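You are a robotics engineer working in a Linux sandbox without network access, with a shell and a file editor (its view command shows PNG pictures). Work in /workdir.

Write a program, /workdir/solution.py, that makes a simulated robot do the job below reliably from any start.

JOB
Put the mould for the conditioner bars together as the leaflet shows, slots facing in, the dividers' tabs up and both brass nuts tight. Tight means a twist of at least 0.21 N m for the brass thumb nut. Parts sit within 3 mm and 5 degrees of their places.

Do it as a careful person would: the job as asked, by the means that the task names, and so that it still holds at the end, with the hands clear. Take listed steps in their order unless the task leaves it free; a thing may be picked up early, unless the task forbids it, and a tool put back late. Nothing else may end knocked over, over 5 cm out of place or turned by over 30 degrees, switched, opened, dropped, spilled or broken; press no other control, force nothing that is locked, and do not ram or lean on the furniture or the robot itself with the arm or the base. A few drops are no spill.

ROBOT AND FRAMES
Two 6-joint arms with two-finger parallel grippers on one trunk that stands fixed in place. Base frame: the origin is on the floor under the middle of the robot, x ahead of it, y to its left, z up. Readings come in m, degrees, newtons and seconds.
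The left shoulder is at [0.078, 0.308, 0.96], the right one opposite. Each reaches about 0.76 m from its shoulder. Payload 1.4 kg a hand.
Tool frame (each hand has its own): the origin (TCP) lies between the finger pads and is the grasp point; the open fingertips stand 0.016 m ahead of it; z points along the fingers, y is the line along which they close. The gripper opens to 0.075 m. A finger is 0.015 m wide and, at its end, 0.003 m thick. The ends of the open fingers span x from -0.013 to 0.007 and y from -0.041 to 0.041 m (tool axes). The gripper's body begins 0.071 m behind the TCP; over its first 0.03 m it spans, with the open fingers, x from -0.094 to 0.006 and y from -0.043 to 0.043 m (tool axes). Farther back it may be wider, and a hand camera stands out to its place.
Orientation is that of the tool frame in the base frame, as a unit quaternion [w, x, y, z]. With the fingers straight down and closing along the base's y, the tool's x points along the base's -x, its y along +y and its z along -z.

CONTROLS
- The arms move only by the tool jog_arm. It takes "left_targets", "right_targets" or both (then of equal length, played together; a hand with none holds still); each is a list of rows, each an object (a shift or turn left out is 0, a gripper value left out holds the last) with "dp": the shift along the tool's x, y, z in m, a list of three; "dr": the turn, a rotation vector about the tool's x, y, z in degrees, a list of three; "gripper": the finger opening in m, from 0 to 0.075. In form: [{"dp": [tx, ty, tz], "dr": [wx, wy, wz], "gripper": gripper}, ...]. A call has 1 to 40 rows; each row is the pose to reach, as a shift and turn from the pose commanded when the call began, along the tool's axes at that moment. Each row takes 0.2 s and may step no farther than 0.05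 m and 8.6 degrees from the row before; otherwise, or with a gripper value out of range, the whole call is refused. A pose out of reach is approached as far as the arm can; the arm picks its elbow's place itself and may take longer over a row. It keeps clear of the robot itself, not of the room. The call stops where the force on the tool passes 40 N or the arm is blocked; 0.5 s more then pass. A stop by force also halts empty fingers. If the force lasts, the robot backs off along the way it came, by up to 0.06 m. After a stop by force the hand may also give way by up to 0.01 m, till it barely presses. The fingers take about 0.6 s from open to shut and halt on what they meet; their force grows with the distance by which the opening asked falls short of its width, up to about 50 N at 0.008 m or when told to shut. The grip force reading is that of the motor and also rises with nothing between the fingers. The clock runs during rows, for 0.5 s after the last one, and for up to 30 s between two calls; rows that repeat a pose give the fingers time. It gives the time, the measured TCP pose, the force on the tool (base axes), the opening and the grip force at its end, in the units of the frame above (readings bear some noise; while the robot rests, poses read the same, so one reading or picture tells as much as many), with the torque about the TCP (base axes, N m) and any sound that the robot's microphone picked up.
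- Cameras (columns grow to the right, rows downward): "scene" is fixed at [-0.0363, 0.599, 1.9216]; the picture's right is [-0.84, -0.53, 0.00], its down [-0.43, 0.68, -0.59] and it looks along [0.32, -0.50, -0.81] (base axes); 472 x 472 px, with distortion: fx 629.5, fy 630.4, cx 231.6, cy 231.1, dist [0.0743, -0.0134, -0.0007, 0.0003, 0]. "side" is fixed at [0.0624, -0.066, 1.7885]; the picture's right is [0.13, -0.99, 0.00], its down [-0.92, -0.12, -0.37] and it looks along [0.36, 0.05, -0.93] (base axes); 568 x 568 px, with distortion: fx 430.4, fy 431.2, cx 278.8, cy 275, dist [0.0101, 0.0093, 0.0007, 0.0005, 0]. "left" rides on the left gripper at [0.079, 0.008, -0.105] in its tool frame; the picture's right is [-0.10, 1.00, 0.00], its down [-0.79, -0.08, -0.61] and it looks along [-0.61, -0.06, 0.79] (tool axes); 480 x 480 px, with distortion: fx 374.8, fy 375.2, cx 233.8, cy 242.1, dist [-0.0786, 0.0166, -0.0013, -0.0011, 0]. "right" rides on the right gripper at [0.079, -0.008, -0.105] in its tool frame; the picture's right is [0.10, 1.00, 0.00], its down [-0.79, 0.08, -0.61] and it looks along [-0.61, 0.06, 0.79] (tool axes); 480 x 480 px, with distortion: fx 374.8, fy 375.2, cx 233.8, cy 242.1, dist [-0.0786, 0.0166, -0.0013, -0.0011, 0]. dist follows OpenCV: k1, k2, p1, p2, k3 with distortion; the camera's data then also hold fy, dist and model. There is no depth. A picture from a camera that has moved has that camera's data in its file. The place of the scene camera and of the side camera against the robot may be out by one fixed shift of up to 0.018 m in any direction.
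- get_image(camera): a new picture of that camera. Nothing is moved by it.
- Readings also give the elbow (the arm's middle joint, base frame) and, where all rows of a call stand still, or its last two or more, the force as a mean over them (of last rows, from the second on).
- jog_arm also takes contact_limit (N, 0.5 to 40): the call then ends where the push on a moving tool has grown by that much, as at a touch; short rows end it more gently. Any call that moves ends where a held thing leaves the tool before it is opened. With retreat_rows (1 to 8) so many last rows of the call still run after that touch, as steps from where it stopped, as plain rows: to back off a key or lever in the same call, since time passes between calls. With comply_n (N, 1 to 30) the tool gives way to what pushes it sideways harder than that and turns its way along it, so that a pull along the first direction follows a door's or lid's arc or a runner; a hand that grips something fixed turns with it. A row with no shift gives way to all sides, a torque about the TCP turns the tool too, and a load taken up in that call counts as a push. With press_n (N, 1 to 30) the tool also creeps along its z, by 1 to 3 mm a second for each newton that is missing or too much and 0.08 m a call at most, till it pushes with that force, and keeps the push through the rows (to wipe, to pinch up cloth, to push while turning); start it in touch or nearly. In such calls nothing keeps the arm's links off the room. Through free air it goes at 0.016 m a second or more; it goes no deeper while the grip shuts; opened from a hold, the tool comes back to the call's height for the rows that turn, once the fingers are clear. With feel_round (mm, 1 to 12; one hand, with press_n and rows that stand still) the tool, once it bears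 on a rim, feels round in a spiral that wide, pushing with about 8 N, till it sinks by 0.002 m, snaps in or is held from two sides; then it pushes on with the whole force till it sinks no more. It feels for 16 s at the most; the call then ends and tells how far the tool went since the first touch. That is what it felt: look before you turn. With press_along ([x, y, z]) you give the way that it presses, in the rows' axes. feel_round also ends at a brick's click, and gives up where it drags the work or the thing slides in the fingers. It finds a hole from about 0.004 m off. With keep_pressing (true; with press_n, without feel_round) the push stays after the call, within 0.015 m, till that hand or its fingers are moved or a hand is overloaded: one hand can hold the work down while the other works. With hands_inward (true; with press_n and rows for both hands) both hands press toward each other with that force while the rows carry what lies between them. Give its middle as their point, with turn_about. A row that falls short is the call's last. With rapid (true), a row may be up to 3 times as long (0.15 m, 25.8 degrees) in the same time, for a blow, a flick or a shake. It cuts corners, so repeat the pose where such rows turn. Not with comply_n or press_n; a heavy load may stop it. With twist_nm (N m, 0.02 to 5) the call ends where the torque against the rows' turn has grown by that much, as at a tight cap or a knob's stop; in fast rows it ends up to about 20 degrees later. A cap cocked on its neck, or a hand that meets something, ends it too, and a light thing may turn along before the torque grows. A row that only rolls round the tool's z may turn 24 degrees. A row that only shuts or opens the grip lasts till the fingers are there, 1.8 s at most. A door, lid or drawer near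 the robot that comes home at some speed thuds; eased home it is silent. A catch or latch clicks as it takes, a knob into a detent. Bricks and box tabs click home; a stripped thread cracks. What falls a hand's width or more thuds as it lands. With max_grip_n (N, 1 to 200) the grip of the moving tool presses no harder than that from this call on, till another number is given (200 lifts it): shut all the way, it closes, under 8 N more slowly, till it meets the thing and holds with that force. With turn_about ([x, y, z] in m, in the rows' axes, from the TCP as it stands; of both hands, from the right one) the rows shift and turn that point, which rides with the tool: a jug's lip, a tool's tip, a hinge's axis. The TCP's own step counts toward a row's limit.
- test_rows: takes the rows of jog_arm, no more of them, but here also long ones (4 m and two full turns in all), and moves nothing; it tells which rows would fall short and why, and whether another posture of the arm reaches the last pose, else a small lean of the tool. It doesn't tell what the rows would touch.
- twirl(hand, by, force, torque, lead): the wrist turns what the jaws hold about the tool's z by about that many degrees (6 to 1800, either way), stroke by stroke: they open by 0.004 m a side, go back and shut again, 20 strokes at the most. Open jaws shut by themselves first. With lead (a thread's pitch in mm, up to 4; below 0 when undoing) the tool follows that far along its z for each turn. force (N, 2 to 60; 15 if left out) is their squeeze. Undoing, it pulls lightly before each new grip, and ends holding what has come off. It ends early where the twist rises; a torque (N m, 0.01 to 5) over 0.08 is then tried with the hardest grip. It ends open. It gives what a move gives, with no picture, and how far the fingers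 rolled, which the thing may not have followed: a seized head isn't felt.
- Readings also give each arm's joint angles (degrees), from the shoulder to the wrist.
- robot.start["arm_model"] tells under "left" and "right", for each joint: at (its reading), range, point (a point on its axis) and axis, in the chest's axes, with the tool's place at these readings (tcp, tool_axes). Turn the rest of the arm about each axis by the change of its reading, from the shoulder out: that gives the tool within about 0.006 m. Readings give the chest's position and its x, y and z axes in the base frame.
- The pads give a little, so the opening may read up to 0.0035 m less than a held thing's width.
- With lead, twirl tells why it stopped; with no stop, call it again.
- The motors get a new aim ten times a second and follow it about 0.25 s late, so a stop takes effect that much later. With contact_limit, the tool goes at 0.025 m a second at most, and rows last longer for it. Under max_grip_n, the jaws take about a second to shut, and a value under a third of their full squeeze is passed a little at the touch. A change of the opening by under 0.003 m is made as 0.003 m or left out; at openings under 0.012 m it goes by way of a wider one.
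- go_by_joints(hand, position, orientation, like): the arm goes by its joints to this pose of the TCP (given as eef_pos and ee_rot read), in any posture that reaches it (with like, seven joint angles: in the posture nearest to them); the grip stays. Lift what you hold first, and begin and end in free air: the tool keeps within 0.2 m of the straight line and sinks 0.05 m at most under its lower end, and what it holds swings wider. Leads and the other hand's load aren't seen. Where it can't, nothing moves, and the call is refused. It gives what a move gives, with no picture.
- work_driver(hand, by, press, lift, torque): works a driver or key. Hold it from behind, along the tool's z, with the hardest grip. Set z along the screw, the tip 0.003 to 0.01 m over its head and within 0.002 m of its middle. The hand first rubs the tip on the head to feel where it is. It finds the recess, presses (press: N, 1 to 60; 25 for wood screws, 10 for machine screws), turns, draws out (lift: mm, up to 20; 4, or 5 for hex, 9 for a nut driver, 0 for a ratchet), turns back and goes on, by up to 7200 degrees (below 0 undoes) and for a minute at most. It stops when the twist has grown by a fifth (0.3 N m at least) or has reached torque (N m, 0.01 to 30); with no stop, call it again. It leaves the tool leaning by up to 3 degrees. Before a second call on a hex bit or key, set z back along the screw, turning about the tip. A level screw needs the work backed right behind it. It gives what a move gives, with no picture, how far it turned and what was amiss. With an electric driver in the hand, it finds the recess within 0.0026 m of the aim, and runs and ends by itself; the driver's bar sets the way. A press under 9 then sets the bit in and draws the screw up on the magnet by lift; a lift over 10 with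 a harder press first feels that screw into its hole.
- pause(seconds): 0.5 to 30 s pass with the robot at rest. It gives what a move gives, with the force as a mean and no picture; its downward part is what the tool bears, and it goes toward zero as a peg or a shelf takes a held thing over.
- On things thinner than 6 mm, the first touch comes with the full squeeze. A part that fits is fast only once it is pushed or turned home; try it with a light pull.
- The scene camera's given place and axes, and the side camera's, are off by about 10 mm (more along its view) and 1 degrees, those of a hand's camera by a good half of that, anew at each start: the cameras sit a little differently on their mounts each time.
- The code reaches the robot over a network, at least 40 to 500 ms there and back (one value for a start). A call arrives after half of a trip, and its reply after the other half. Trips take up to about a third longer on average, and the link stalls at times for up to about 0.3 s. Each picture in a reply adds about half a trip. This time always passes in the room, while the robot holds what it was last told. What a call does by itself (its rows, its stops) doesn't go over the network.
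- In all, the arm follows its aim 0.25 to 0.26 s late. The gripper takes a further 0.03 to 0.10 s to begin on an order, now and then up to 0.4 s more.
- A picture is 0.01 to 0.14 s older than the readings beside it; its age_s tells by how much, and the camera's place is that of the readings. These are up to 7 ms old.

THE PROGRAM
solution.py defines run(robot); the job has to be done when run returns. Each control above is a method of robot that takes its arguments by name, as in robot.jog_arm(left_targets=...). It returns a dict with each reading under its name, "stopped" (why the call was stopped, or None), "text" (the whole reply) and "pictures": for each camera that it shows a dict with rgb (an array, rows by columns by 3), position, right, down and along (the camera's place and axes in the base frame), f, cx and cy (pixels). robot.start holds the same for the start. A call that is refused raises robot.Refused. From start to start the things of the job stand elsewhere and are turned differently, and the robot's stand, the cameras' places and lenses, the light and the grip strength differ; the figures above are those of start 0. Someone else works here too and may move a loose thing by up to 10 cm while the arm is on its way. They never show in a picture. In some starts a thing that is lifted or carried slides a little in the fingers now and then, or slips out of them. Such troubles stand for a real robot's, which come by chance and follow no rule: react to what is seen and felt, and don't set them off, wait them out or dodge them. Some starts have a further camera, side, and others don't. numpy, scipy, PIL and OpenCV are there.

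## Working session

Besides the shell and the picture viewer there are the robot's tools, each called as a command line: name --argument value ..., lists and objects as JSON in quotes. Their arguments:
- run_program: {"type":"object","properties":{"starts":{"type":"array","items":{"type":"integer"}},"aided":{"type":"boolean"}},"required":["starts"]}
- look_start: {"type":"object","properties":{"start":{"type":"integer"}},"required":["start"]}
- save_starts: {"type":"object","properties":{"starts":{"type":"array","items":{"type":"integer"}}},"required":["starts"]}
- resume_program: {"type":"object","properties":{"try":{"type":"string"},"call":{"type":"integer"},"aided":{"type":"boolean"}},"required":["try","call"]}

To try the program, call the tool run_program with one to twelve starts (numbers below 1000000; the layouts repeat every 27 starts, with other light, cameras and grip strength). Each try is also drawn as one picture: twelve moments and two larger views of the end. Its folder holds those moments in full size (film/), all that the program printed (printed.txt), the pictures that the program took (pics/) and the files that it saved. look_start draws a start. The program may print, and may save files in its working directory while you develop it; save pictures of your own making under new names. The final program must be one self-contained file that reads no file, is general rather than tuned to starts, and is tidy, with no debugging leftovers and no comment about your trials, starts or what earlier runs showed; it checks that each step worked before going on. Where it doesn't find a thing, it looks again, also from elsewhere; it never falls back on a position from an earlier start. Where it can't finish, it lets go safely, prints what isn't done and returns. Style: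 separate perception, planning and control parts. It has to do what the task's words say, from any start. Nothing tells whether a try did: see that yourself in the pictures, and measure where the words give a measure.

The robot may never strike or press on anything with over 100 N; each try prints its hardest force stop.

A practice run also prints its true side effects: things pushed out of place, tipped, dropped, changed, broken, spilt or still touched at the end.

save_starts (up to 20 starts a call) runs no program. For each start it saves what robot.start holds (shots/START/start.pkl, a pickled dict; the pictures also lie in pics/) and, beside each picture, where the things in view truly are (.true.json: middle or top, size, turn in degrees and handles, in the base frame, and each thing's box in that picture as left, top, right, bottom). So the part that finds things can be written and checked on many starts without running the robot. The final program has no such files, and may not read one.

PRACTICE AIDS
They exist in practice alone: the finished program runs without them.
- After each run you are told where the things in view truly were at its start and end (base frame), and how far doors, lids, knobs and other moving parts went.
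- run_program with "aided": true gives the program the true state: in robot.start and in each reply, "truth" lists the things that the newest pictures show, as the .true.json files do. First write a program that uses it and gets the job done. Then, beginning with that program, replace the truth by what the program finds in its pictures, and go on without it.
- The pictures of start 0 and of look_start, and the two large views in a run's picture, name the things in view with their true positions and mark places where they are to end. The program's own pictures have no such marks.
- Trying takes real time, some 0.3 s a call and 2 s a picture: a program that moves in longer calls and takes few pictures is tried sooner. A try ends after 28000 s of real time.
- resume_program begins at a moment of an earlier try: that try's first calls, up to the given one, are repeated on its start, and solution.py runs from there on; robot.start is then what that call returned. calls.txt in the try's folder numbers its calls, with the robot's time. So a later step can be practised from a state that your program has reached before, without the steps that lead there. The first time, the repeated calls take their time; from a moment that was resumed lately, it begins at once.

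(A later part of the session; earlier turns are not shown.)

```bash
cd /workdir && cat src/c_picture.py src/d_estimate.py
```

```text
# ======================================================================================
# Perception: pictures and materials
# ======================================================================================

def blur(image, sigma):
    return cv2.GaussianBlur(image, (0, 0), sigma)


def sample(image, pixels, outside=0.0):
    """Bilinear values of an image at pixel positions (... x 2) of any shape."""
    flat = pixels.reshape(-1, 2).astype(np.float32)
    grid = np.resize(flat, (len(flat) // 1024 + 1, 1024, 2))
    values = cv2.remap(image, grid, None, cv2.INTER_LINEAR, borderValue=(outside,) * 4)
    return values.reshape((-1,) + image.shape[2:])[:len(flat)].reshape(
        pixels.shape[:-1] + image.shape[2:])


def above(value, threshold, softness):
    """A soft step from 0 to 1."""
    return np.clip(0.5 + (value - threshold) / (2 * softness), 0, 1)


def chroma(rgb):
    """The logarithms of red over green and of blue over green."""
    logs = np.log(rgb + 4)
    return logs[..., 0] - logs[..., 1], logs[..., 2] - logs[..., 1]


def white_samples(rgb):
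    """The chroma of some of the bright, nearly grey pixels."""
    small = cv2.resize(rgb, (60, 60), interpolation=cv2.INTER_AREA).astype(np.float32)
    red, blue = chroma(small)
    grey = ((small[..., 1] > 0.65 * np.percentile(small[..., 0], 92))
            & (abs(red - 0.04) < 0.12) & (abs(blue + 0.08) < 0.2))
    return np.c_[red[grey], blue[grey]]


class Picture:
    """A hand camera's picture, with the state of the arm that took it."""

    def __init__(self, shot, hand, joints, lag, opening, slot, white):
        self.rgb = np.asarray(shot["rgb"], np.uint8)
        self.focal = np.array([shot["f"], shot.get("fy", shot["f"])])
        self.centre = np.array([shot["cx"], shot["cy"]])
        self.distortion = np.array(shot.get("dist", np.zeros(5)), float)
        self.size = np.array(self.rgb.shape[1::-1])
        self.hand, self.joints, self.lag, self.opening = hand, joints, lag, opening
        self.slot, self.other_hand = slot, []
        self.layers = {name: (255 * layer).astype(np.uint8) for name, layer in self._classify(white).items()}

    def material(self, name):
        """How much each pixel looks like a material, from 0 to 1."""
        return self.layers[name] / np.float32(255)

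    def tone(self, name):
        """The same, allowing that glancing light makes brown wood and brass look like the boards."""
        if name in ("brown", "brass"):
            return np.minimum(self.material(name) + 0.4 * self.material("board"), 1)
        return self.material(name)

    def _classify(self, white):
        soft = blur(self.rgb.astype(np.float32), 1.0)
        red, blue = chroma(soft)
        red, blue = red - float(white[0]), blue - float(white[1])
        light = soft.mean(2) / np.percentile(soft[..., 0], 92)
        wood = red + 0.3 * blue - 0.12 * (light - 0.5)
        warm = above(-blue, 0.2, 0.06) * above(red, 0.13, 0.04)
        grey = above(-abs(blur(red, 1.5)), -0.12, 0.04) * above(-abs(blur(blue, 1.5)), -0.2, 0.06)
        speckle = blur(np.sqrt(cv2.cornerMinEigenVal(light, 7).clip(0)), 2.5)
        shade = cv2.morphologyEx(light, cv2.MORPH_OPEN, np.ones((5, 5)))
        rosy = above(red + blue, 0.2, 0.08)
        golden = above(-red - 0.36 * blue, 0.0, 0.04)
        glare = above(soft[..., 0], 245, 6)
        green = above(-red - 0.1 * blue, 0.02, 0.08) * above(-blue, 0.2, 0.08) * (1 - glare)
        return {
            "pink": rosy * above(red, 0.22, 0.06),
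            "green": green,
            "brass": golden * above(red + glare, 0.08, 0.04) * above(-blue, 0.55 - 0.1 * glare, 0.1),
            "brown": warm * above(wood, 0.165, 0.04) * above(red, 0.24, 0.04) * (1 - rosy),
            "board": warm * above(-wood, -0.19, 0.04) * (1 - golden) * above(light, 0.3, 0.05),
            "dark": (above(-light, -0.44, 0.08) * above(red, -0.14, 0.04) * (1 - green)
                     * above(0.9 * (0.32 - light).clip(0) - red, -0.11, 0.04)),
            "granite": grey * above(-shade, -0.62, 0.12) * above(speckle, 0.009, 0.003),
            "shade": above(-light, -0.65, 0.25),
        }

    def project(self, points):
        """Pixels of points given in the camera's frame; far outside for those out of sight."""
        plane = points[..., :2] / np.maximum(points[..., 2:], 1e-6)
        plane = np.clip(plane, -1.5, 1.5)
        return self._distort(plane) * self.focal + self.centre

    def pixels_per_metre(self, points):
        """The Jacobian of the projection at each point."""
        pixels = self.project(points)
        return np.stack([(self.project(points + 1e-5 * axis) - pixels) / 1e-5
                         for axis in (X, Y, Z)], -1)

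    def rays(self, pixels):
        """Unit directions, in the camera's frame, of pixels."""
        wanted = (pixels - self.centre) / self.focal
        plane = wanted
        for _ in range(5):
            plane = plane + wanted - self._distort(plane)
        return unit(np.concatenate([plane, np.ones_like(plane[..., :1])], -1))

    def _distort(self, plane):
        k1, k2, p1, p2, _ = self.distortion
        x, y = plane[..., 0], plane[..., 1]
        r2 = x * x + y * y
        gain = 1 + k1 * r2 + k2 * r2 * r2
        return np.stack([x * gain + 2 * p1 * x * y + p2 * (r2 + 2 * x * x),
                         y * gain + p1 * (r2 + 2 * y * y) + 2 * p2 * x * y], -1)

    def shows(self, pixels, margin=6):
        return ((pixels > margin) & (pixels < self.size - 1 - margin)).all(-1)


def silhouette(picture, placed, margin=0):
    """Mask of the pixels that shapes, with their poses in the camera's frame, cover."""
    mask = np.zeros(picture.size[::-1], np.uint8)
    for shape, frame in placed:
        for solid in shape.solids:
            corners = carry(frame, solid.corners)
            if corners[:, 2].min() > -0.05 and corners[:, 2].max() > 0.01:
                pixels = np.rint(picture.project(corners)).astype(np.int32)
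                cv2.fillConvexPoly(mask, cv2.convexHull(pixels), 1)
    return cv2.dilate(mask, np.ones((2 * margin + 1,) * 2, np.uint8)) > 0


def cast(placed, rays):
    """For rays from the origin, the range to the first solid and that solid's material.

    placed lists shapes with their poses in the frame of the rays.
    """
    ranges = np.full(len(rays), np.inf)
    materials = np.full(len(rays), "", dtype="U8")
    for shape, frame in placed:
        eye = -frame[:3, 3] @ frame[:3, :3]
        local = rays @ frame[:3, :3]
        for solid in shape.solids:
            reach = length(solid.centre - eye) ** 2 - solid.radius ** 2
            near = np.flatnonzero(local @ (solid.centre - eye) > (np.sqrt(reach) if reach > 0 else -1))
            if not len(near):
                continue
            slope = local[near] @ solid.planes[:, :3].T + 1e-12
            crossing = -(solid.planes[:, :3] @ eye + solid.planes[:, 3]) / slope
            enter = np.where(slope < 0, crossing, -np.inf).max(1)
            leave = np.where(slope > 0, crossing, np.inf).min(1)
            hit = (enter < leave) & (enter > 0) & (enter < ranges[near])
            ranges[near[hit]], materials[near[hit]] = enter[hit], solid.material
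    return ranges, materials


# ======================================================================================
# Perception: fitting a shape to a picture
# ======================================================================================

@dataclass
class Outline:
    """The visible edge points of a shape in a picture."""
    pixels: np.ndarray
    normals: np.ndarray
    motion: np.ndarray      # pixels per unit of the shape's twist, in the camera's axes
    inward: np.ndarray      # +1 or -1 where only that side is of the shape's material, else 0


@dataclass
class Fit:
    frame: np.ndarray           # the shape's pose in the camera's frame
    information: np.ndarray     # inverse covariance that the picture adds to that pose
    count: int                  # edge points in sight
    edges: float                # share of them that lie on an edge of the picture
    contrast: float             # how well the outline parts the shape's colour from others
    surprise: float             # distance from the prior, in standard deviations
    colour: float = 0.0         # share of the visible faces that have the shape's colour


def convincing(fit):
    """Whether a fit shows that the part is there."""
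    return (fit is not None and fit.count >= 25 and fit.edges > 0.42 and fit.surprise < 5.5
            and fit.colour > (0.25 if fit.edges > 0.7 else 0.4))


def merit(fit):
    """How well a fit explains its picture, from about -0.5 to 1."""
    return (fit.edges + fit.colour + fit.contrast - 1.0) / 2 - 0.004 * fit.surprise ** 2


def most_telling(design, count):
    """Picks rows of a design matrix so that no direction is left to a few of them."""
    if len(design) <= count:
        return np.arange(len(design))
    scaled = design * np.repeat([3 * MM, 2 * DEG], 3)
    leverage = (scaled @ np.linalg.inv(scaled.T @ scaled / len(scaled) + np.eye(6)) * scaled).sum(1)
    chances = leverage + 0.1 * leverage.mean()
    for _ in range(3):
        chances = np.minimum(chances * count / chances.sum(), 1)
    return np.flatnonzero(np.diff(np.floor(np.cumsum(chances)), prepend=0))


def trace(picture, shape, frame, others, most=240):
    """The outline of a shape at a pose in the camera's frame, with others in the way."""
    turn = frame[:3, :3]
    points = carry(frame, shape.points)
    facing = [-(unit(points) * (normals @ turn.T)).sum(1)
              for normals in (shape.normals_a, shape.normals_b)]
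    bend = (shape.normals_a * shape.normals_b).sum(1)
    rounded = (bend > 0.9) & (bend < 0.9999)
    chosen = np.where(rounded, facing[0] * facing[1] < 0, np.maximum(*facing) > 0.06)
    chosen = np.flatnonzero(chosen & picture.shows(picture.project(points)))
    points = points[chosen]
    pixels = picture.project(points)
    per_metre = picture.pixels_per_metre(points)
    along = np.einsum("nij,nj->ni", per_metre, shape.tangents[chosen] @ turn.T)
    normals = unit(along[:, ::-1] * (1, -1))
    motion = np.concatenate([per_metre, np.cross((points - frame[:3, 3])[:, None], per_metre)], -1)
    design = np.einsum("ni,nij->nj", normals, motion)
    foreshortening = length(along) * points[:, 2] / picture.focal[0]
    keep = np.flatnonzero(foreshortening > (np.arange(len(points)) * 0.618034) % 1 * 0.8 + 0.1)
    keep = keep[most_telling(design[keep], 3 * most)]
    placed = others + [(shape, frame)]
    keep = keep[cast(placed, unit(points[keep]))[0] > length(points[keep]) - 0.8 * MM]
    keep = keep[most_telling(design[keep], most)]
    beside = pixels[keep] + np.array([2.5, -2.5])[:, None, None] * normals[keep]
    rays = picture.rays(beside).reshape(-1, 3)
    own = (cast(placed, rays)[1] == shape.material).reshape(2, -1)
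    covered = (cast(others, rays)[0].reshape(2, -1) < length(points[keep]) - 4 * MM).any(0)
    keep, own = keep[~covered], own[:, ~covered]
    return Outline(pixels[keep], normals[keep], motion[keep], own[0] * 1.0 - own[1])


def search(score, spread, rounds, count=700):
    """Maximises a score of whitened parameters, with a unit normal prior, by shrinking clouds.

    score takes the candidates and the present cloud's root covariance.
    """
    mean, root = np.zeros(len(spread)), spread
    for _ in range(rounds):
        cloud = mean + RANDOM.standard_normal((count, len(mean))) @ root.T
        cloud[0] = mean
        order = np.argsort((cloud ** 2).sum(1) / 2 - score(cloud, root))
        elite = cloud[order[:count // 25]]
        mean = cloud[order[0]]
        scatter = (elite - mean).T @ (elite - mean) / len(elite)
        root = np.linalg.cholesky(0.8 * scatter + 0.12 * root @ root.T)
    return mean


def align_by_colour(picture, material, outline, root, offset):
    """A coarse twist that lays the outline on the border of the material's colour."""
    border = np.flatnonzero(outline.inward)
    border = border[np.linspace(0, len(border) - 1, min(len(border), 90)).astype(int)]
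    motion = outline.motion[border] @ root
    inward = outline.normals[border] * outline.inward[border, None]
    pixels = outline.pixels[border] - motion @ offset
    layers = {width: blur(picture.tone(material), width) for width in (1, 2, 4, 8)}

    def score(cloud, cloud_root):
        stray = np.sqrt(((motion @ cloud_root) ** 2).sum((1, 2)).mean())
        width = max(w for w in layers if w <= max(stray / 3, 1))
        moved = pixels + np.einsum("nij,cj->cni", motion, cloud)
        step = (sample(layers[width], moved + (width + 1) * inward)
                - sample(layers[width], moved - (width + 1) * inward))
        return 120 * step.mean(1)

    return search(score, 1.4 * np.eye(6), 9)


def edge_profiles(picture, material, outline, reach):
    """Across each edge point, in half pixels: the picture's gradient, and the colour's step."""
    offsets = np.arange(-2 * reach - 4, 2 * reach + 5) / 2
    tangents = outline.normals[:, ::-1] * (1, -1)
    grid = (outline.pixels[:, None, None] + offsets[:, None, None] * outline.normals[:, None, None]
            + np.arange(-3, 3.1, 1.5)[:, None] * tangents[:, None, None])
    grid = np.clip(grid, 0, picture.size - 1)
    colours = sample(picture.rgb.astype(np.float32), grid).mean(2)
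    change = colours[:, 6:-2] - colours[:, 2:-6] + colours[:, 5:-3] - colours[:, 3:-5]
    grey = change.mean(2)
    gradient = np.sqrt(grey ** 2 + 0.5 * ((change - grey[..., None]) ** 2).sum(2)) / 1.5
    share = sample(picture.tone("shade" if material == "granite" else material), grid).mean(2)
    return gradient, (share[:, 8:] - share[:, :-8]) * outline.inward[:, None]


def align_by_edges(picture, material, outline, root, offset):
    """A twist, good to about a pixel, that lays the outline on the picture's edges."""
    motion = np.einsum("ni,nij->nj", outline.normals, outline.motion) @ root
    stray = np.sqrt((motion ** 2).sum(1)).max()
    reach = int(np.clip(3 * stray, 4, 16))
    gradient, step = edge_profiles(picture, material, outline, reach)
    response = gradient / (gradient + 14) + 0.6 * step
    response = np.pad(response - response.mean(1, keepdims=True), ((0, 0), (1, 1)))
    rows = np.arange(len(motion))

    def score(cloud, _):
        columns = np.rint(2 * ((cloud - offset) @ motion.T + reach)).astype(int) + 1
        return min(1.0, 120 / len(rows)) * response[
            rows, np.clip(columns, 0, response.shape[1] - 1)].sum(1)

    narrow = np.linalg.inv(np.eye(6) / 2 + motion.T @ motion / len(rows) / (reach / 2.5) ** 2)
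    return search(lambda cloud, r: score(cloud + offset, r) - cloud @ offset,
                  np.linalg.cholesky(narrow), 7) + offset


def nearest_edges(picture, material, outline):
    """For each edge point, the offset of the picture's edge near it and that edge's weight."""
    reach = 3
    gradient, step = edge_profiles(picture, material, outline, reach)
    offsets = np.arange(-2 * reach, 2 * reach + 1) / 2
< truncated lines 310-396 >
...* MM + picture.opening / 2 * Y) * (1, s, 1)
        for start, end, count in zip(corners, corners[1:], (30, 5, 3, 16, 20)):
            points += [start + (end - start) * t for t in np.linspace(0, 1, count + 4)[2:-2]]
            tangents += [end - start] * count
            inward += [s] * count
    points = carry(tool, np.array(points))
    pixels, per_metre = picture.project(points), picture.pixels_per_metre(points)
    along = np.einsum("nij,nj->ni", per_metre, np.array(tangents) @ tool[:3, :3].T)
    lever = points - tool[:3, 3]
    motion = np.concatenate([per_metre, np.cross(lever[:, None], per_metre)], -1)
    keep = picture.shows(pixels)
    return Outline(pixels[keep], unit(along[:, ::-1] * (1, -1))[keep], motion[keep],
                   -np.array(inward, float)[keep])
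# ======================================================================================
# Perception: the joint estimate of arms, cameras and parts
# ======================================================================================

PLAY = np.array([0.16, 0.1, 0.1, 0.1, 0.15, 0.12]) * DEG
JOINT_NOISE = np.array([0.07, 0.1, 0.1, 0.12, 0.12, 0.12]) * DEG
PICTURE_SLOTS = 30


def nominal_eye(hand):
    """A hand camera's designed pose in its tool frame."""
    eye = pose((0.0793, -0.0079, -0.1045), rot(np.array([-30.55, -27.75, 81.12]) * DEG))
    if hand == "left":
        eye = np.diag([1.0, -1, 1, 1]) @ eye @ np.diag([-1.0, 1, 1, 1])
    return eye


def spread(shift, turn):
    """Covariance of a twist from standard deviations in millimetres and degrees."""
    return np.diag(np.r_[np.broadcast_to(shift, 3) * MM, np.broadcast_to(turn, 3) * DEG] ** 2)


def error_prior(kinematics):
    """Mean and covariance of an arm's joint offsets, its flex and the shift of its stand.

    Together they turn the tool by degrees, but hardly shift it in the middle of its reach.
    """
    joints = np.array([0, 30, 82, 68, 90, 0]) * DEG
    tool, axes, points = kinematics.chain(joints)
    lever = np.cross(axes, tool[:3, 3] - points).T
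    mix = np.vstack([np.eye(12), -np.hstack([lever, lever * kinematics.gravity_torque(joints)])])
    mean = np.array([0, -1.5, 0, 0, 0, 0, 0, 0.1, 0.03, 0.3, 0.2, 0]) * DEG
    doubt = np.array([0.9, 1.4, 2, 4.2, 2, 3.3, 1e-3, 0.07, 0.07, 0.3, 0.4, 0.3]) * DEG
    return mix @ mean, mix * doubt ** 2 @ mix.T + np.diag([0] * 12 + [(2.5 * MM) ** 2] * 3)


def lever_matrix(offset):
    """Takes a twist about one point to the same twist about that point plus an offset."""
    return np.block([[np.eye(3), -skew(offset)], [np.zeros((3, 3)), np.eye(3)]])


def both(rotation):
    """Turns a twist."""
    return np.kron(np.eye(2), rotation[:3, :3])


@dataclass(eq=False)
class Body:
    """A part. Its pose is kept in its parent's frame: the room (None), a hand or the base."""
    shape: Shape
    frame: np.ndarray
    block: slice
    parent: object = None
    in_holder: bool = False
    seat: np.ndarray = None     # its place on the base, once it has been put there
    tight: bool = False


class TrueKinematics(Kinematics):
    """An arm with its errors. Both its readings and its real joints must keep their limits."""

    def __init__(self, hand):
        super().__init__(hand)
        self.nominal = Kinematics(hand)

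    def room(self, q):
        return np.minimum(super().room(q), self.nominal.room(self.nominal.solve(self.tool(q))))


class ArmState:
    """What is known of one arm. Its slices point into the estimate's state."""

    def __init__(self, hand, grow):
        self.nominal = Kinematics(hand)         # for joint angles as read
        self.kinematics = TrueKinematics(hand)  # for true joint angles
        self.eye = nominal_eye(hand)
        self.mount = grow(spread(6, 0.7))
        first = grow(*error_prior(self.nominal)[::-1]).start
        self.offsets, self.flex = slice(first, first + 6), slice(first + 6, first + 12)
        self.stand = slice(first + 12, first + 15)
        self.play = grow(np.diag(PLAY / 2) ** 2, PLAY)
        self.noise = grow(np.diag(JOINT_NOISE) ** 2)
        self.joints, self.lag, self.opening = None, np.zeros(6), 0.075
        self.whites, self.shifts = [], []


class Estimate:
    """An extended Kalman filter over the arms' errors, the camera mounts and the parts.

    A joint's true angle is its reading plus an offset, flex under the arm's weight, play
    that trails its last motion, and a rest that changes as it moves. Each of the latest
    pictures keeps its own copy of that rest. An arm's stand may be shifted, too.
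    """

    def __init__(self):
        self.values, self.covariance = np.zeros(0), np.zeros((0, 0))
        self.bodies, self.spare_blocks, self.taken = [], [], 0
        self.arms = {hand: ArmState(hand, self._grow) for hand in HANDS}
        self.slots = [self._grow(np.zeros((6, 6))) for _ in range(PICTURE_SLOTS)]
        self._correct(0 * self.values)

    def _grow(self, covariance, mean=0.0):
        start, size = len(self.values), len(covariance)
        self.values = np.r_[self.values, mean + np.zeros(size)]
        self.covariance = np.pad(self.covariance, (0, size))
        self.covariance[start:, start:] = covariance
        return slice(start, start + size)

    def _restate(self, block, jacobian, added):
        """Makes a block a linear function of the state, plus noise."""
        rows = jacobian @ self.covariance
        self.covariance[block], self.covariance[:, block] = rows, rows.T
        self.covariance[block, block] = rows @ jacobian.T + added

    def _select(self, block, matrix=np.eye(6)):
        out = np.zeros((6, len(self.values)))
        out[:, block] = matrix
        return out

    # ---- arms and cameras

    def note_joints(self, hand, joints):
        """Follows an arm to new readings of its joints."""
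        arm = self.arms[hand]
        if arm.joints is not None:
            change = joints - arm.joints
            arm.lag = np.clip(arm.lag - np.where(abs(change) > 0.1 * DEG, change, 0) / PLAY, -1, 1)
            kept = np.exp(-abs(change) / (3 * DEG) - length(change) / (30 * DEG))
            self.values[arm.noise] *= kept
            self._restate(arm.noise, self._select(arm.noise, np.diag(kept)),
                          np.diag((1 - kept ** 2) * JOINT_NOISE ** 2))
        arm.joints = joints

    def joint_errors(self, hand, joints, lag, noise):
        arm, values = self.arms[hand], self.values
        return (values[arm.offsets] + values[arm.flex] * arm.kinematics.gravity_torque(joints)
                + values[arm.play] * lag + values[noise])

    def _tool(self, hand, picture=None, about=None):
        """A tool's true pose, now or at a picture, and its twist's Jacobian about a point."""
        arm = self.arms[hand]
        joints, lag, noise = ((picture.joints, picture.lag, picture.slot)
                              if picture and picture.hand == hand else (arm.joints, arm.lag, arm.noise))
        tool, axes, points = arm.kinematics.chain(joints + self.joint_errors(hand, joints, lag, noise))
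        if about is None:
            return tool, None
        screws = np.vstack([np.cross(axes, about - points).T, axes.T])
        jacobian = self._select(arm.offsets, screws) + self._select(noise, screws)
        jacobian[:, arm.flex] = screws * arm.kinematics.gravity_torque(joints)
        jacobian[:, arm.play] = screws * lag
        jacobian[:3, arm.stand] = np.eye(3)
        return tool, jacobian

    def tool(self, hand):
        return self._tool(hand)[0]

    def camera(self, picture):
        return self._tool(picture.hand, picture)[0] @ self.arms[picture.hand].eye

    def add_picture(self, hand, shot):
        """Makes a Picture of a camera's reply.

        Its place gives the joints afresh, but for a fixed shift against the arm's readings.
        """
        arm = self.arms[hand]
        given = pose(shot["position"], np.column_stack([shot["right"], shot["down"], shot["along"]]))
        tool = given @ inverse(nominal_eye(hand))
        arm.shifts.append(arm.nominal.tool(arm.joints)[:3, 3] - tool[:3, 3])
        joints = arm.nominal.solve(shifted(tool, np.median(arm.shifts, 0)))
        if abs(joints - arm.joints).max() < 3 * DEG:
            self.note_joints(hand, joints)
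        slot = self.slots[self.taken % PICTURE_SLOTS]
        self.taken += 1
        self.values[slot] = self.values[arm.noise]
        self._restate(slot, self._select(arm.noise), 0.1 * np.diag(JOINT_NOISE) ** 2)
        if len(arm.whites) < 12:
            arm.whites.append(white_samples(shot["rgb"]))
        whites = np.vstack(arm.whites + [[(0.04, -0.1)]])
        picture = Picture(shot, hand, arm.joints, arm.lag, arm.opening, slot, np.median(whites, 0))
        if length(self.tool(other(hand))[:3, 3] - self.tool(hand)[:3, 3]) < 0.3:
            picture.other_hand = self.hand_shapes(other(hand))
        return picture

    def hand_shapes(self, hand):
        """A hand's pieces with their poses in the room."""
        arm, tool = self.arms[hand], self.tool(hand)
        return [(shape, tool @ frame) for shape, frame in hand_pieces(arm.eye, arm.opening)]

    # ---- parts

    def _parent(self, parent, picture=None, about=None):
        if parent is None:
            return pose(), np.zeros((6, len(self.values)))
        if parent in HANDS:
            return self._tool(parent, picture, about)
        return self.where(parent), None if about is None else self._jacobian(parent, picture, about)

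    def where(self, body, picture=None):
        """A part's pose in the room."""
        return self._parent(body.parent, picture)[0] @ body.frame

    def _jacobian(self, body, picture, about):
        parent, jacobian = self._parent(body.parent, picture, about)
        own = lever_matrix(about - (parent @ body.frame)[:3, 3]) @ both(parent)
        return jacobian + self._select(body.block, own)

    def add_body(self, shape, frame, covariance):
        block = self.spare_blocks.pop() if self.spare_blocks else self._grow(covariance)
        body = Body(shape, frame, block)
        self.bodies.append(body)
        self.assume(body, None, frame, covariance)
        return body

    def forget(self, body):
        self.bodies.remove(body)
        self.spare_blocks.append(body.block)

    def assume(self, body, parent, frame, covariance):
        """Starts afresh with a part's pose in a parent's frame."""
        body.parent, body.frame = parent, frame
        self._restate(body.block, np.zeros((6, len(self.values))), covariance)

    def reparent(self, body, parent):
        """Lets a part ride with another parent from now on."""
        world = self.where(body)
        frame, jacobian = self._parent(parent, None, world[:3, 3])
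        relative = both(frame).T @ (self._jacobian(body, None, world[:3, 3]) - jacobian)
        self._restate(body.block, relative, 0)
        body.parent, body.frame = parent, inverse(frame) @ world

    def loosen(self, body, covariance):
        """Allows for a part having moved, along its parent's axes."""
        self.covariance[body.block, body.block] += covariance

    def _correct(self, change):
        self.values += change
        for arm in self.arms.values():
            arm.eye = twisted(arm.eye, change[arm.mount])
            arm.kinematics.origin = arm.nominal.origin + self.values[arm.stand]
            arm.kinematics.limits = arm.nominal.limits + self.values[arm.offsets]
        for body in self.bodies:
            body.frame = twisted(body.frame, change[body.block])

    def snapshot(self):
        """What restore needs to take back the measurements accepted from now on."""
        return (self.values.copy(), self.covariance.copy(), [arm.eye for arm in self.arms.values()],
                [(body, body.frame) for body in self.bodies])

    def restore(self, snapshot):
        self.values, self.covariance = snapshot[0].copy(), snapshot[1].copy()
        for arm, eye in zip(self.arms.values(), snapshot[2]):
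            arm.eye = eye
        for body, frame in snapshot[3]:
            body.frame = frame
        self._correct(0 * self.values)

    # ---- measurements

    def gripper(self, picture):
        """The fingers and the palm, with their poses in a picture's camera frame."""
        eye = self.arms[picture.hand].eye
        return [(shape, inverse(eye) @ frame) for shape, frame in hand_pieces(eye, picture.opening)[:3]]

    def scenery(self, picture, without=None):
        """The gripper and the parts, with their poses in a picture's camera frame."""
        to_camera = inverse(self.camera(picture))
        placed = self.gripper(picture) + [(shape, to_camera @ frame) for shape, frame in picture.other_hand]
        for body in self.bodies:
            frame = to_camera @ self.where(body, picture)
            placed += [(body.shape, frame)] * (body is not without) + [(HOLDER, frame)] * body.in_holder
        return placed

    def relative(self, picture, body):
        """A part's pose in a picture's camera frame, and the Jacobian of its twist there.

        In place of a part, None stands for the camera's own tool.
        """
        arm = self.arms[picture.hand]
        tool = self._tool(picture.hand, picture)[0]
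        camera = tool @ arm.eye
        world = self.where(body, picture) if body else tool
        point = world[:3, 3]
        jacobian = -self._select(arm.mount, lever_matrix(point - camera[:3, 3]) @ both(tool))
        if body:
            jacobian += (self._jacobian(body, picture, point)
                         - self._tool(picture.hand, picture, point)[1])
        return inverse(camera) @ world, both(camera).T @ jacobian

    def _prior(self, jacobian):
        return jacobian @ self.covariance @ jacobian.T + spread(0.15, 0.1)

    def fit(self, picture, body, attempts=1):
        """Fits a part to a picture, without changing the estimate."""
        frame, jacobian = self.relative(picture, body)
        return fit_shape(picture, body.shape, frame, self._prior(jacobian),
                         self.scenery(picture, body), attempts)

    def fit_fingers(self, picture):
        frame, jacobian = self.relative(picture, None)
        return fit_outline(picture, "dark", lambda at: trace_fingers(picture, at), frame,
                           self._prior(jacobian))

    def accept(self, picture, body, fit):
        """Takes a fit into the estimate."""
        frame, jacobian = self.relative(picture, body)
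        prior = self._prior(jacobian)
        gain = self.covariance @ jacobian.T @ np.linalg.inv(prior)
        target = twisted(frame, jacobian @ gain @ twist_between(frame, fit.frame))
        self._correct(gain @ twist_between(frame, fit.frame))
        self._correct(gain @ twist_between(self.relative(picture, body)[0], target))
        posterior = np.linalg.solve(np.eye(6) + prior @ fit.information, prior)
        self.covariance -= gain @ (prior - posterior) @ gain.T
        self.covariance = (self.covariance + self.covariance.T) / 2
```

```bash
cd /workdir && sed -n 305,400p src/c_picture.py; cat src/i_cell.py
```

```text
def nearest_edges(picture, material, outline):
    """For each edge point, the offset of the picture's edge near it and that edge's weight."""
    reach = 3
    gradient, step = edge_profiles(picture, material, outline, reach)
    offsets = np.arange(-2 * reach, 2 * reach + 1) / 2
    inner = gradient[:, 1:-1]
    peaks = (inner >= gradient[:, :-2]) & (inner > gradient[:, 2:])
    merit = peaks * np.sqrt(inner) * np.exp(-offsets[1:-1] ** 2 / 6) * (1 + step[:, 1:-1].clip(0))
    best = merit.argmax(1) + 1
    before, peak, after = (gradient[np.arange(len(best)), best + k] for k in (-1, 0, 1))
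    fraction = np.clip((before - after) / np.minimum(2 * (before + after - 2 * peak), -1e-6), -1, 1)
    return offsets[best] + fraction / 2, (merit.max(1) > 0) * above(peak, 11, 7)


def colour_share(picture, shape, frame, others):
    """The share of a shape's visible area that has its material's colour.

    Where little of that material is in sight, the share tends to one half.
    """
    mask = silhouette(picture, [(shape, frame)]).astype(np.uint8)
    pixels = np.argwhere(cv2.erode(mask, np.ones((3, 3), np.uint8)))[:, ::-1]
    pixels = pixels[RANDOM.permutation(len(pixels))[:400]]
    rays = picture.rays(pixels)
    ranges, materials = cast([(shape, frame)], rays)
    visible = cast(others, rays)[0] > ranges
    seen = pixels[visible & (materials == shape.material)]
    padding = max(0.1 * visible.sum() - len(seen), 1e-3)
    return (picture.tone(shape.material)[seen[:, 1], seen[:, 0]].sum() + padding / 2) / (len(seen) + padding)


def fit_outline(picture, material, tracer, frame, covariance):
    """Fits a pose, given its prior in the camera's frame and what traces the outline at a pose.

    Gives None if little of the outline shows.
    """
    root = np.linalg.cholesky(covariance)
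    offset = np.zeros(6)
    outline = tracer(frame)
    for _ in range(2):
        if (np.count_nonzero(outline.inward) < 10
                or ((outline.motion @ root) ** 2).sum((1, 2)).mean() < 4 ** 2):
            break
        before, offset = offset, align_by_colour(picture, material, outline, root, offset)
        jump = length(outline.motion @ root @ (offset - before)).mean()
        outline = tracer(twisted(frame, root @ offset))
        if jump < 8:
            break
    if len(outline.pixels) < 12:
        return None
    offset = align_by_edges(picture, material, outline, root, offset)
    for _ in range(2):
        outline = tracer(twisted(frame, root @ offset))
        if len(outline.pixels) < 12:
            return None
        motion = np.einsum("ni,nij->nj", outline.normals, outline.motion)
        misses, strengths = nearest_edges(picture, material, outline)
        design, wanted = motion @ root, misses + motion @ root @ offset
        for scale in (1.5, 1.0, 0.7, 0.7, 0.7):
            errors = wanted - design @ offset
            weights = strengths / (1 + (errors / scale) ** 2) ** 2
            weights *= min(1.0, 50 / max(weights.sum(), 1)) / 0.6 ** 2
            offset = np.linalg.solve(np.eye(6) + design.T * weights @ design,
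                                     design.T * weights @ wanted)
    step = edge_profiles(picture, material, outline, 0)[1][:, 0]
    return Fit(twisted(frame, root @ offset), motion.T * weights @ motion, len(errors),
               edges=(strengths * (abs(errors) < 1.0)).mean(),
               contrast=step.sum() / max(np.count_nonzero(outline.inward), 1),
               surprise=length(offset))


def fit_shape(picture, shape, frame, covariance, others, attempts=1):
    """The best of some fits; the search is random, and ends once it repeats its best answer."""
    fits = []
    for _ in range(attempts):
        fit = fit_outline(picture, shape.material, lambda at: trace(picture, shape, at, others),
                          frame, covariance)
        if fit is None:
            break
        fit.colour = colour_share(picture, shape, fit.frame, others)
        fits = sorted(fits + [fit], key=merit, reverse=True)
        if len(fits) > 1 and fits[0].edges > 0.6:
            gap = twist_between(fits[0].frame, fits[1].frame)
            if gap @ fits[0].information @ gap < 20:
                break
    return fits[0] if fits else None


def trace_fingers(picture, tool):
    """The silhouette of both fingers, for the tool's pose in the camera's frame."""
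    points, tangents, inward = [], [], []
    for s in (-1, 1):
        corners = (FINGER_OUTLINE * MM + picture.opening / 2 * Y) * (1, s, 1)
        for start, end, count in zip(corners, corners[1:], (30, 5, 3, 16, 20)):
            points += [start + (end - start) * t for t in np.linspace(0, 1, count + 4)[2:-2]]
            tangents += [end - start] * count
            inward += [s] * count
# ======================================================================================
# Control: moving about the table and looking at it
# ======================================================================================

# How far things may have moved unseen: on the table, in the fingers, the base, and parts on it.
NUDGE = spread((1.5, 1.5, 0.3), (0.3, 0.3, 1))
SLIDE = spread((2.5, 0.3, 2.5), (0.6, 4, 0.6))
CREEP = spread((0.8, 0.8, 0.02), (0.01, 0.01, 0.3))
RATTLE = spread((0.3, 0.15, 0.02), (0.3, 0.02, 0.05))


class Cell:
    """The robot at its table: what it knows, and how it moves and looks about."""

    def __init__(self, robot):
        self.estimate = Estimate()
        self.arms = {hand: Arm(robot, hand, self.estimate) for hand in HANDS}
        self.finder = Finder(self.estimate)
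        self.base = None
        self.backdrop = np.full(MAP.shape[1], 0.6)
        self.table = np.zeros(MAP.shape, bool)
        self.last_seen = {}     # for each shape that has gone missing, where that was

    # ---- what is where

    def bodies(self, shape):
        return [body for body in self.estimate.bodies if body.shape is shape]

    def seated(self, shape):
        return [body for body in self.bodies(shape) if body.seat is not None]

    def loose(self, shape):
        return [body for body in self.bodies(shape) if body.seat is None]

    def missing(self, shape):
        return len(SEATS[shape]) - len(self.bodies(shape))

    def free_seats(self, shape):
        return np.array([seat for seat in SEATS[shape] if all(
            length(body.seat[:3, 3] - seat[:3, 3]) > 1 * MM for body in self.seated(shape))])

    def placed(self, without=None, hand=None):
        """The shapes with their poses: those on the table but one, and a hand with its load."""
        return [(shape, self.estimate.where(body)) for body in self.estimate.bodies
                for shape in [body.shape] * (body is not without) + [HOLDER] * body.in_holder
                if body.parent not in HANDS or body.parent == hand
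                ] + (self.estimate.hand_shapes(hand) if hand else [])

    def obstacles(self, without=None, hand=None):
        return Obstacles(self.finder.boards, self.backdrop, self.placed(without, hand))

    def centre(self, body):
        return carry(self.estimate.where(body), body.shape.centre[None])[0]

    def lose(self, body):
        """Notes that a part has to be looked for."""
        self.last_seen[body.shape] = self.centre(body)
        for arm in self.arms.values():
            if arm.load is body:
                arm.load = None
        if body is not self.base and body in self.estimate.bodies:
            self.estimate.forget(body)

    # ---- moving

    def outline(self, arm, grip=None):
        """Points all over a hand and what it holds, in the tool frame."""
        points = hand_points(arm.state.eye, max(grip or 0, arm.state.opening), coarse=True)
        if arm.load is None:
            return points
        return np.vstack([points, carry(arm.load.frame, thin_out(arm.load.shape.points, 8 * MM))])

    def travel(self, arm, joints, grip=None):
        """Takes a hand to a posture, clear of everything."""
        if not arm.anchored:
            self.come_clear(arm)
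        path = plan_way(arm.kinematics, self.obstacles(hand=other(arm.hand)), self.outline(arm, grip),
                        arm.joints, joints)
        if path is None:
            raise Trouble("there is no clear way")
        arm.follow(path, grip=grip)

    def come_clear(self, arm):
        """Brings a hand into free air, from wherever a trouble has left it."""
        if arm.load is None and arm.grip == 0:
            arm.set_grip(min(arm.state.opening + 0.012, WIDE_OPEN))
        obstacles, points = self.obstacles(), self.outline(arm)
        heights = np.arange(0, 0.1, 0.02)
        gaps = obstacles.clearance(shifted(arm.tool, np.outer(heights, Z)), points)
        if gaps[0] < 20 * MM:
            arm.lift(heights[gaps.clip(max=20 * MM).argmax()])
        arm.anchor()

    def park(self, arm):
        goal = polar_posture(arm.kinematics, *PARKING)
        if abs(arm.joints - goal).max() > 20 * DEG:
            self.travel(arm, goal)

    def use(self, hand):
        """Gives an arm, with the other one out of its way."""
        self.park(self.arms[other(hand)])
        return self.arms[hand]

    # ---- looking

    def sight(self, picture, body, doubt=None):
        """Fits a part that may have moved by a covariance, or failing that by more, to a picture.

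        Tells whether the picture shows it.
        """
        saved = self.estimate.snapshot()
        for scale, least in ((1, 0), (25, 0.6))[:1 if doubt is None else 2]:
            if doubt is not None:
                self.estimate.loosen(body, scale * doubt)
            fit = self.estimate.fit(picture, body, attempts=3 if scale == 1 else 6)
            if convincing(fit) and fit.edges > least:
                self.estimate.accept(picture, body, fit)
                return True
            self.estimate.restore(saved)
        return False

    def sight_mould(self, picture):
        """Fits the base and the larger parts on it to a picture; tells whether any of them shows."""
        seen = self.sight(picture, self.base, CREEP)
        self.estimate.loosen(self.base, CREEP * (not seen))
        for part in self.seated(SIDE) + self.seated(BAR):
            self.estimate.loosen(part, RATTLE)
            seen |= self.sight(picture, part)
        return seen

    def look_round(self, point, count):
        """Yields pictures of a point from directions far apart, taken with an empty hand."""
        hand = min(HANDS, key=lambda hand: length(point - self.arms[hand].kinematics.origin)
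                   + (self.arms[hand].load is not None))
        arm = self.use(hand)
        joints, tools, sights = view_postures(arm.kinematics, arm.state.eye, point, (0.22, 0.29, 0.38))
        points = self.outline(arm, WIDE_OPEN)
        fine = ((self.obstacles().clearance(tools, points) >= 24 * MM)
                & (carry(tools, points)[..., 2].min(1) > PARTS_TOP + 15 * MM) & (tools[:, 2, 2] < -0.5))
        costs = np.where(fine, 12 * length((tools @ arm.state.eye)[:, :3, 3] - point), np.inf)
        costs += RANDOM.uniform(0, 0.3, len(costs))
        for _ in range(count * fine.any()):
            best = (costs + 0.6 * length(joints - arm.joints)).argmin()
            self.travel(arm, joints[best], grip=None if arm.load else WIDE_OPEN)
            yield arm.picture()
            costs += 5 * np.exp(-(length(sights - sights[best]) / 0.4) ** 2)

    def sweep(self, jitter=0.0):
        """Pictures of the whole table, taken with each empty hand from high postures."""
        pictures = []
        for hand in HANDS:
            arm = self.use(hand)
            if arm.load is None:
                self.come_clear(arm)
                self.park(arm)
                for index, posture in enumerate(SURVEY):
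                    posture = posture + jitter * RANDOM.uniform(-1, 0, 5) * (12, 0.03, 0, 0, 20)
                    arm.follow(swept(arm.joints, polar_posture(arm.kinematics, *posture)),
                               grip=None if index else WIDE_OPEN)
                    pictures.append(arm.picture())
                    if index in (0, 1, 4, 8):
                        self.check_fingers(pictures[-1])
        return pictures

    def check_fingers(self, picture):
        """Finds a camera's true mount from how it shows the open fingers."""
        fit = self.estimate.fit_fingers(picture)
        if fit and fit.edges > 0.7:
            self.estimate.accept(picture, None, fit)

    def survey(self):
        """Finds the base, the boards and the parts; looks again for those that are missing."""
        for _ in range(2):
            pictures = self.sweep(jitter=self.estimate.taken > 0)
            if self.base is None:
                self.base = self.finder.find_base(pictures)
                if self.base is None:
                    raise Trouble("the base wasn't found")
                self.finder.map_boards(pictures)
            self.take_stock(pictures)
            if not any(map(self.missing, SEATS)):
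                break

    def take_stock(self, pictures):
        """Enters the missing parts that pictures show."""
        for shape in SEATS:
            self.finder.find(shape, pictures, self.missing(shape))
        self.backdrop = np.maximum(self.backdrop, backdrop_line(self.finder.boards, self.placed()))
        if not self.table.any():
            self.table = table_top(self.finder.boards, self.backdrop, self.estimate.where(self.base))

    def search(self, shape):
        """Looks for a missing part where it was last seen or, without such a place, everywhere."""
        if shape in self.last_seen:
            self.take_stock(list(self.look_round(np.r_[self.last_seen.pop(shape)[:2], BOARD_Z], 4)))
        if self.missing(shape):
            self.take_stock(self.sweep(jitter=1))

    def find_base(self):
        """Finds the base again if it has moved."""
        if BASE not in self.last_seen:
            return
        pictures = list(self.look_round(self.centre(self.base), 3))
        if not (len(self.finder.refine(self.base, pictures)) > 1
                or self.finder.find_again(self.base, pictures)
                or self.finder.find_again(self.base, self.sweep(jitter=1))):
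            raise Trouble("the base wasn't found")
        del self.last_seen[BASE]
```

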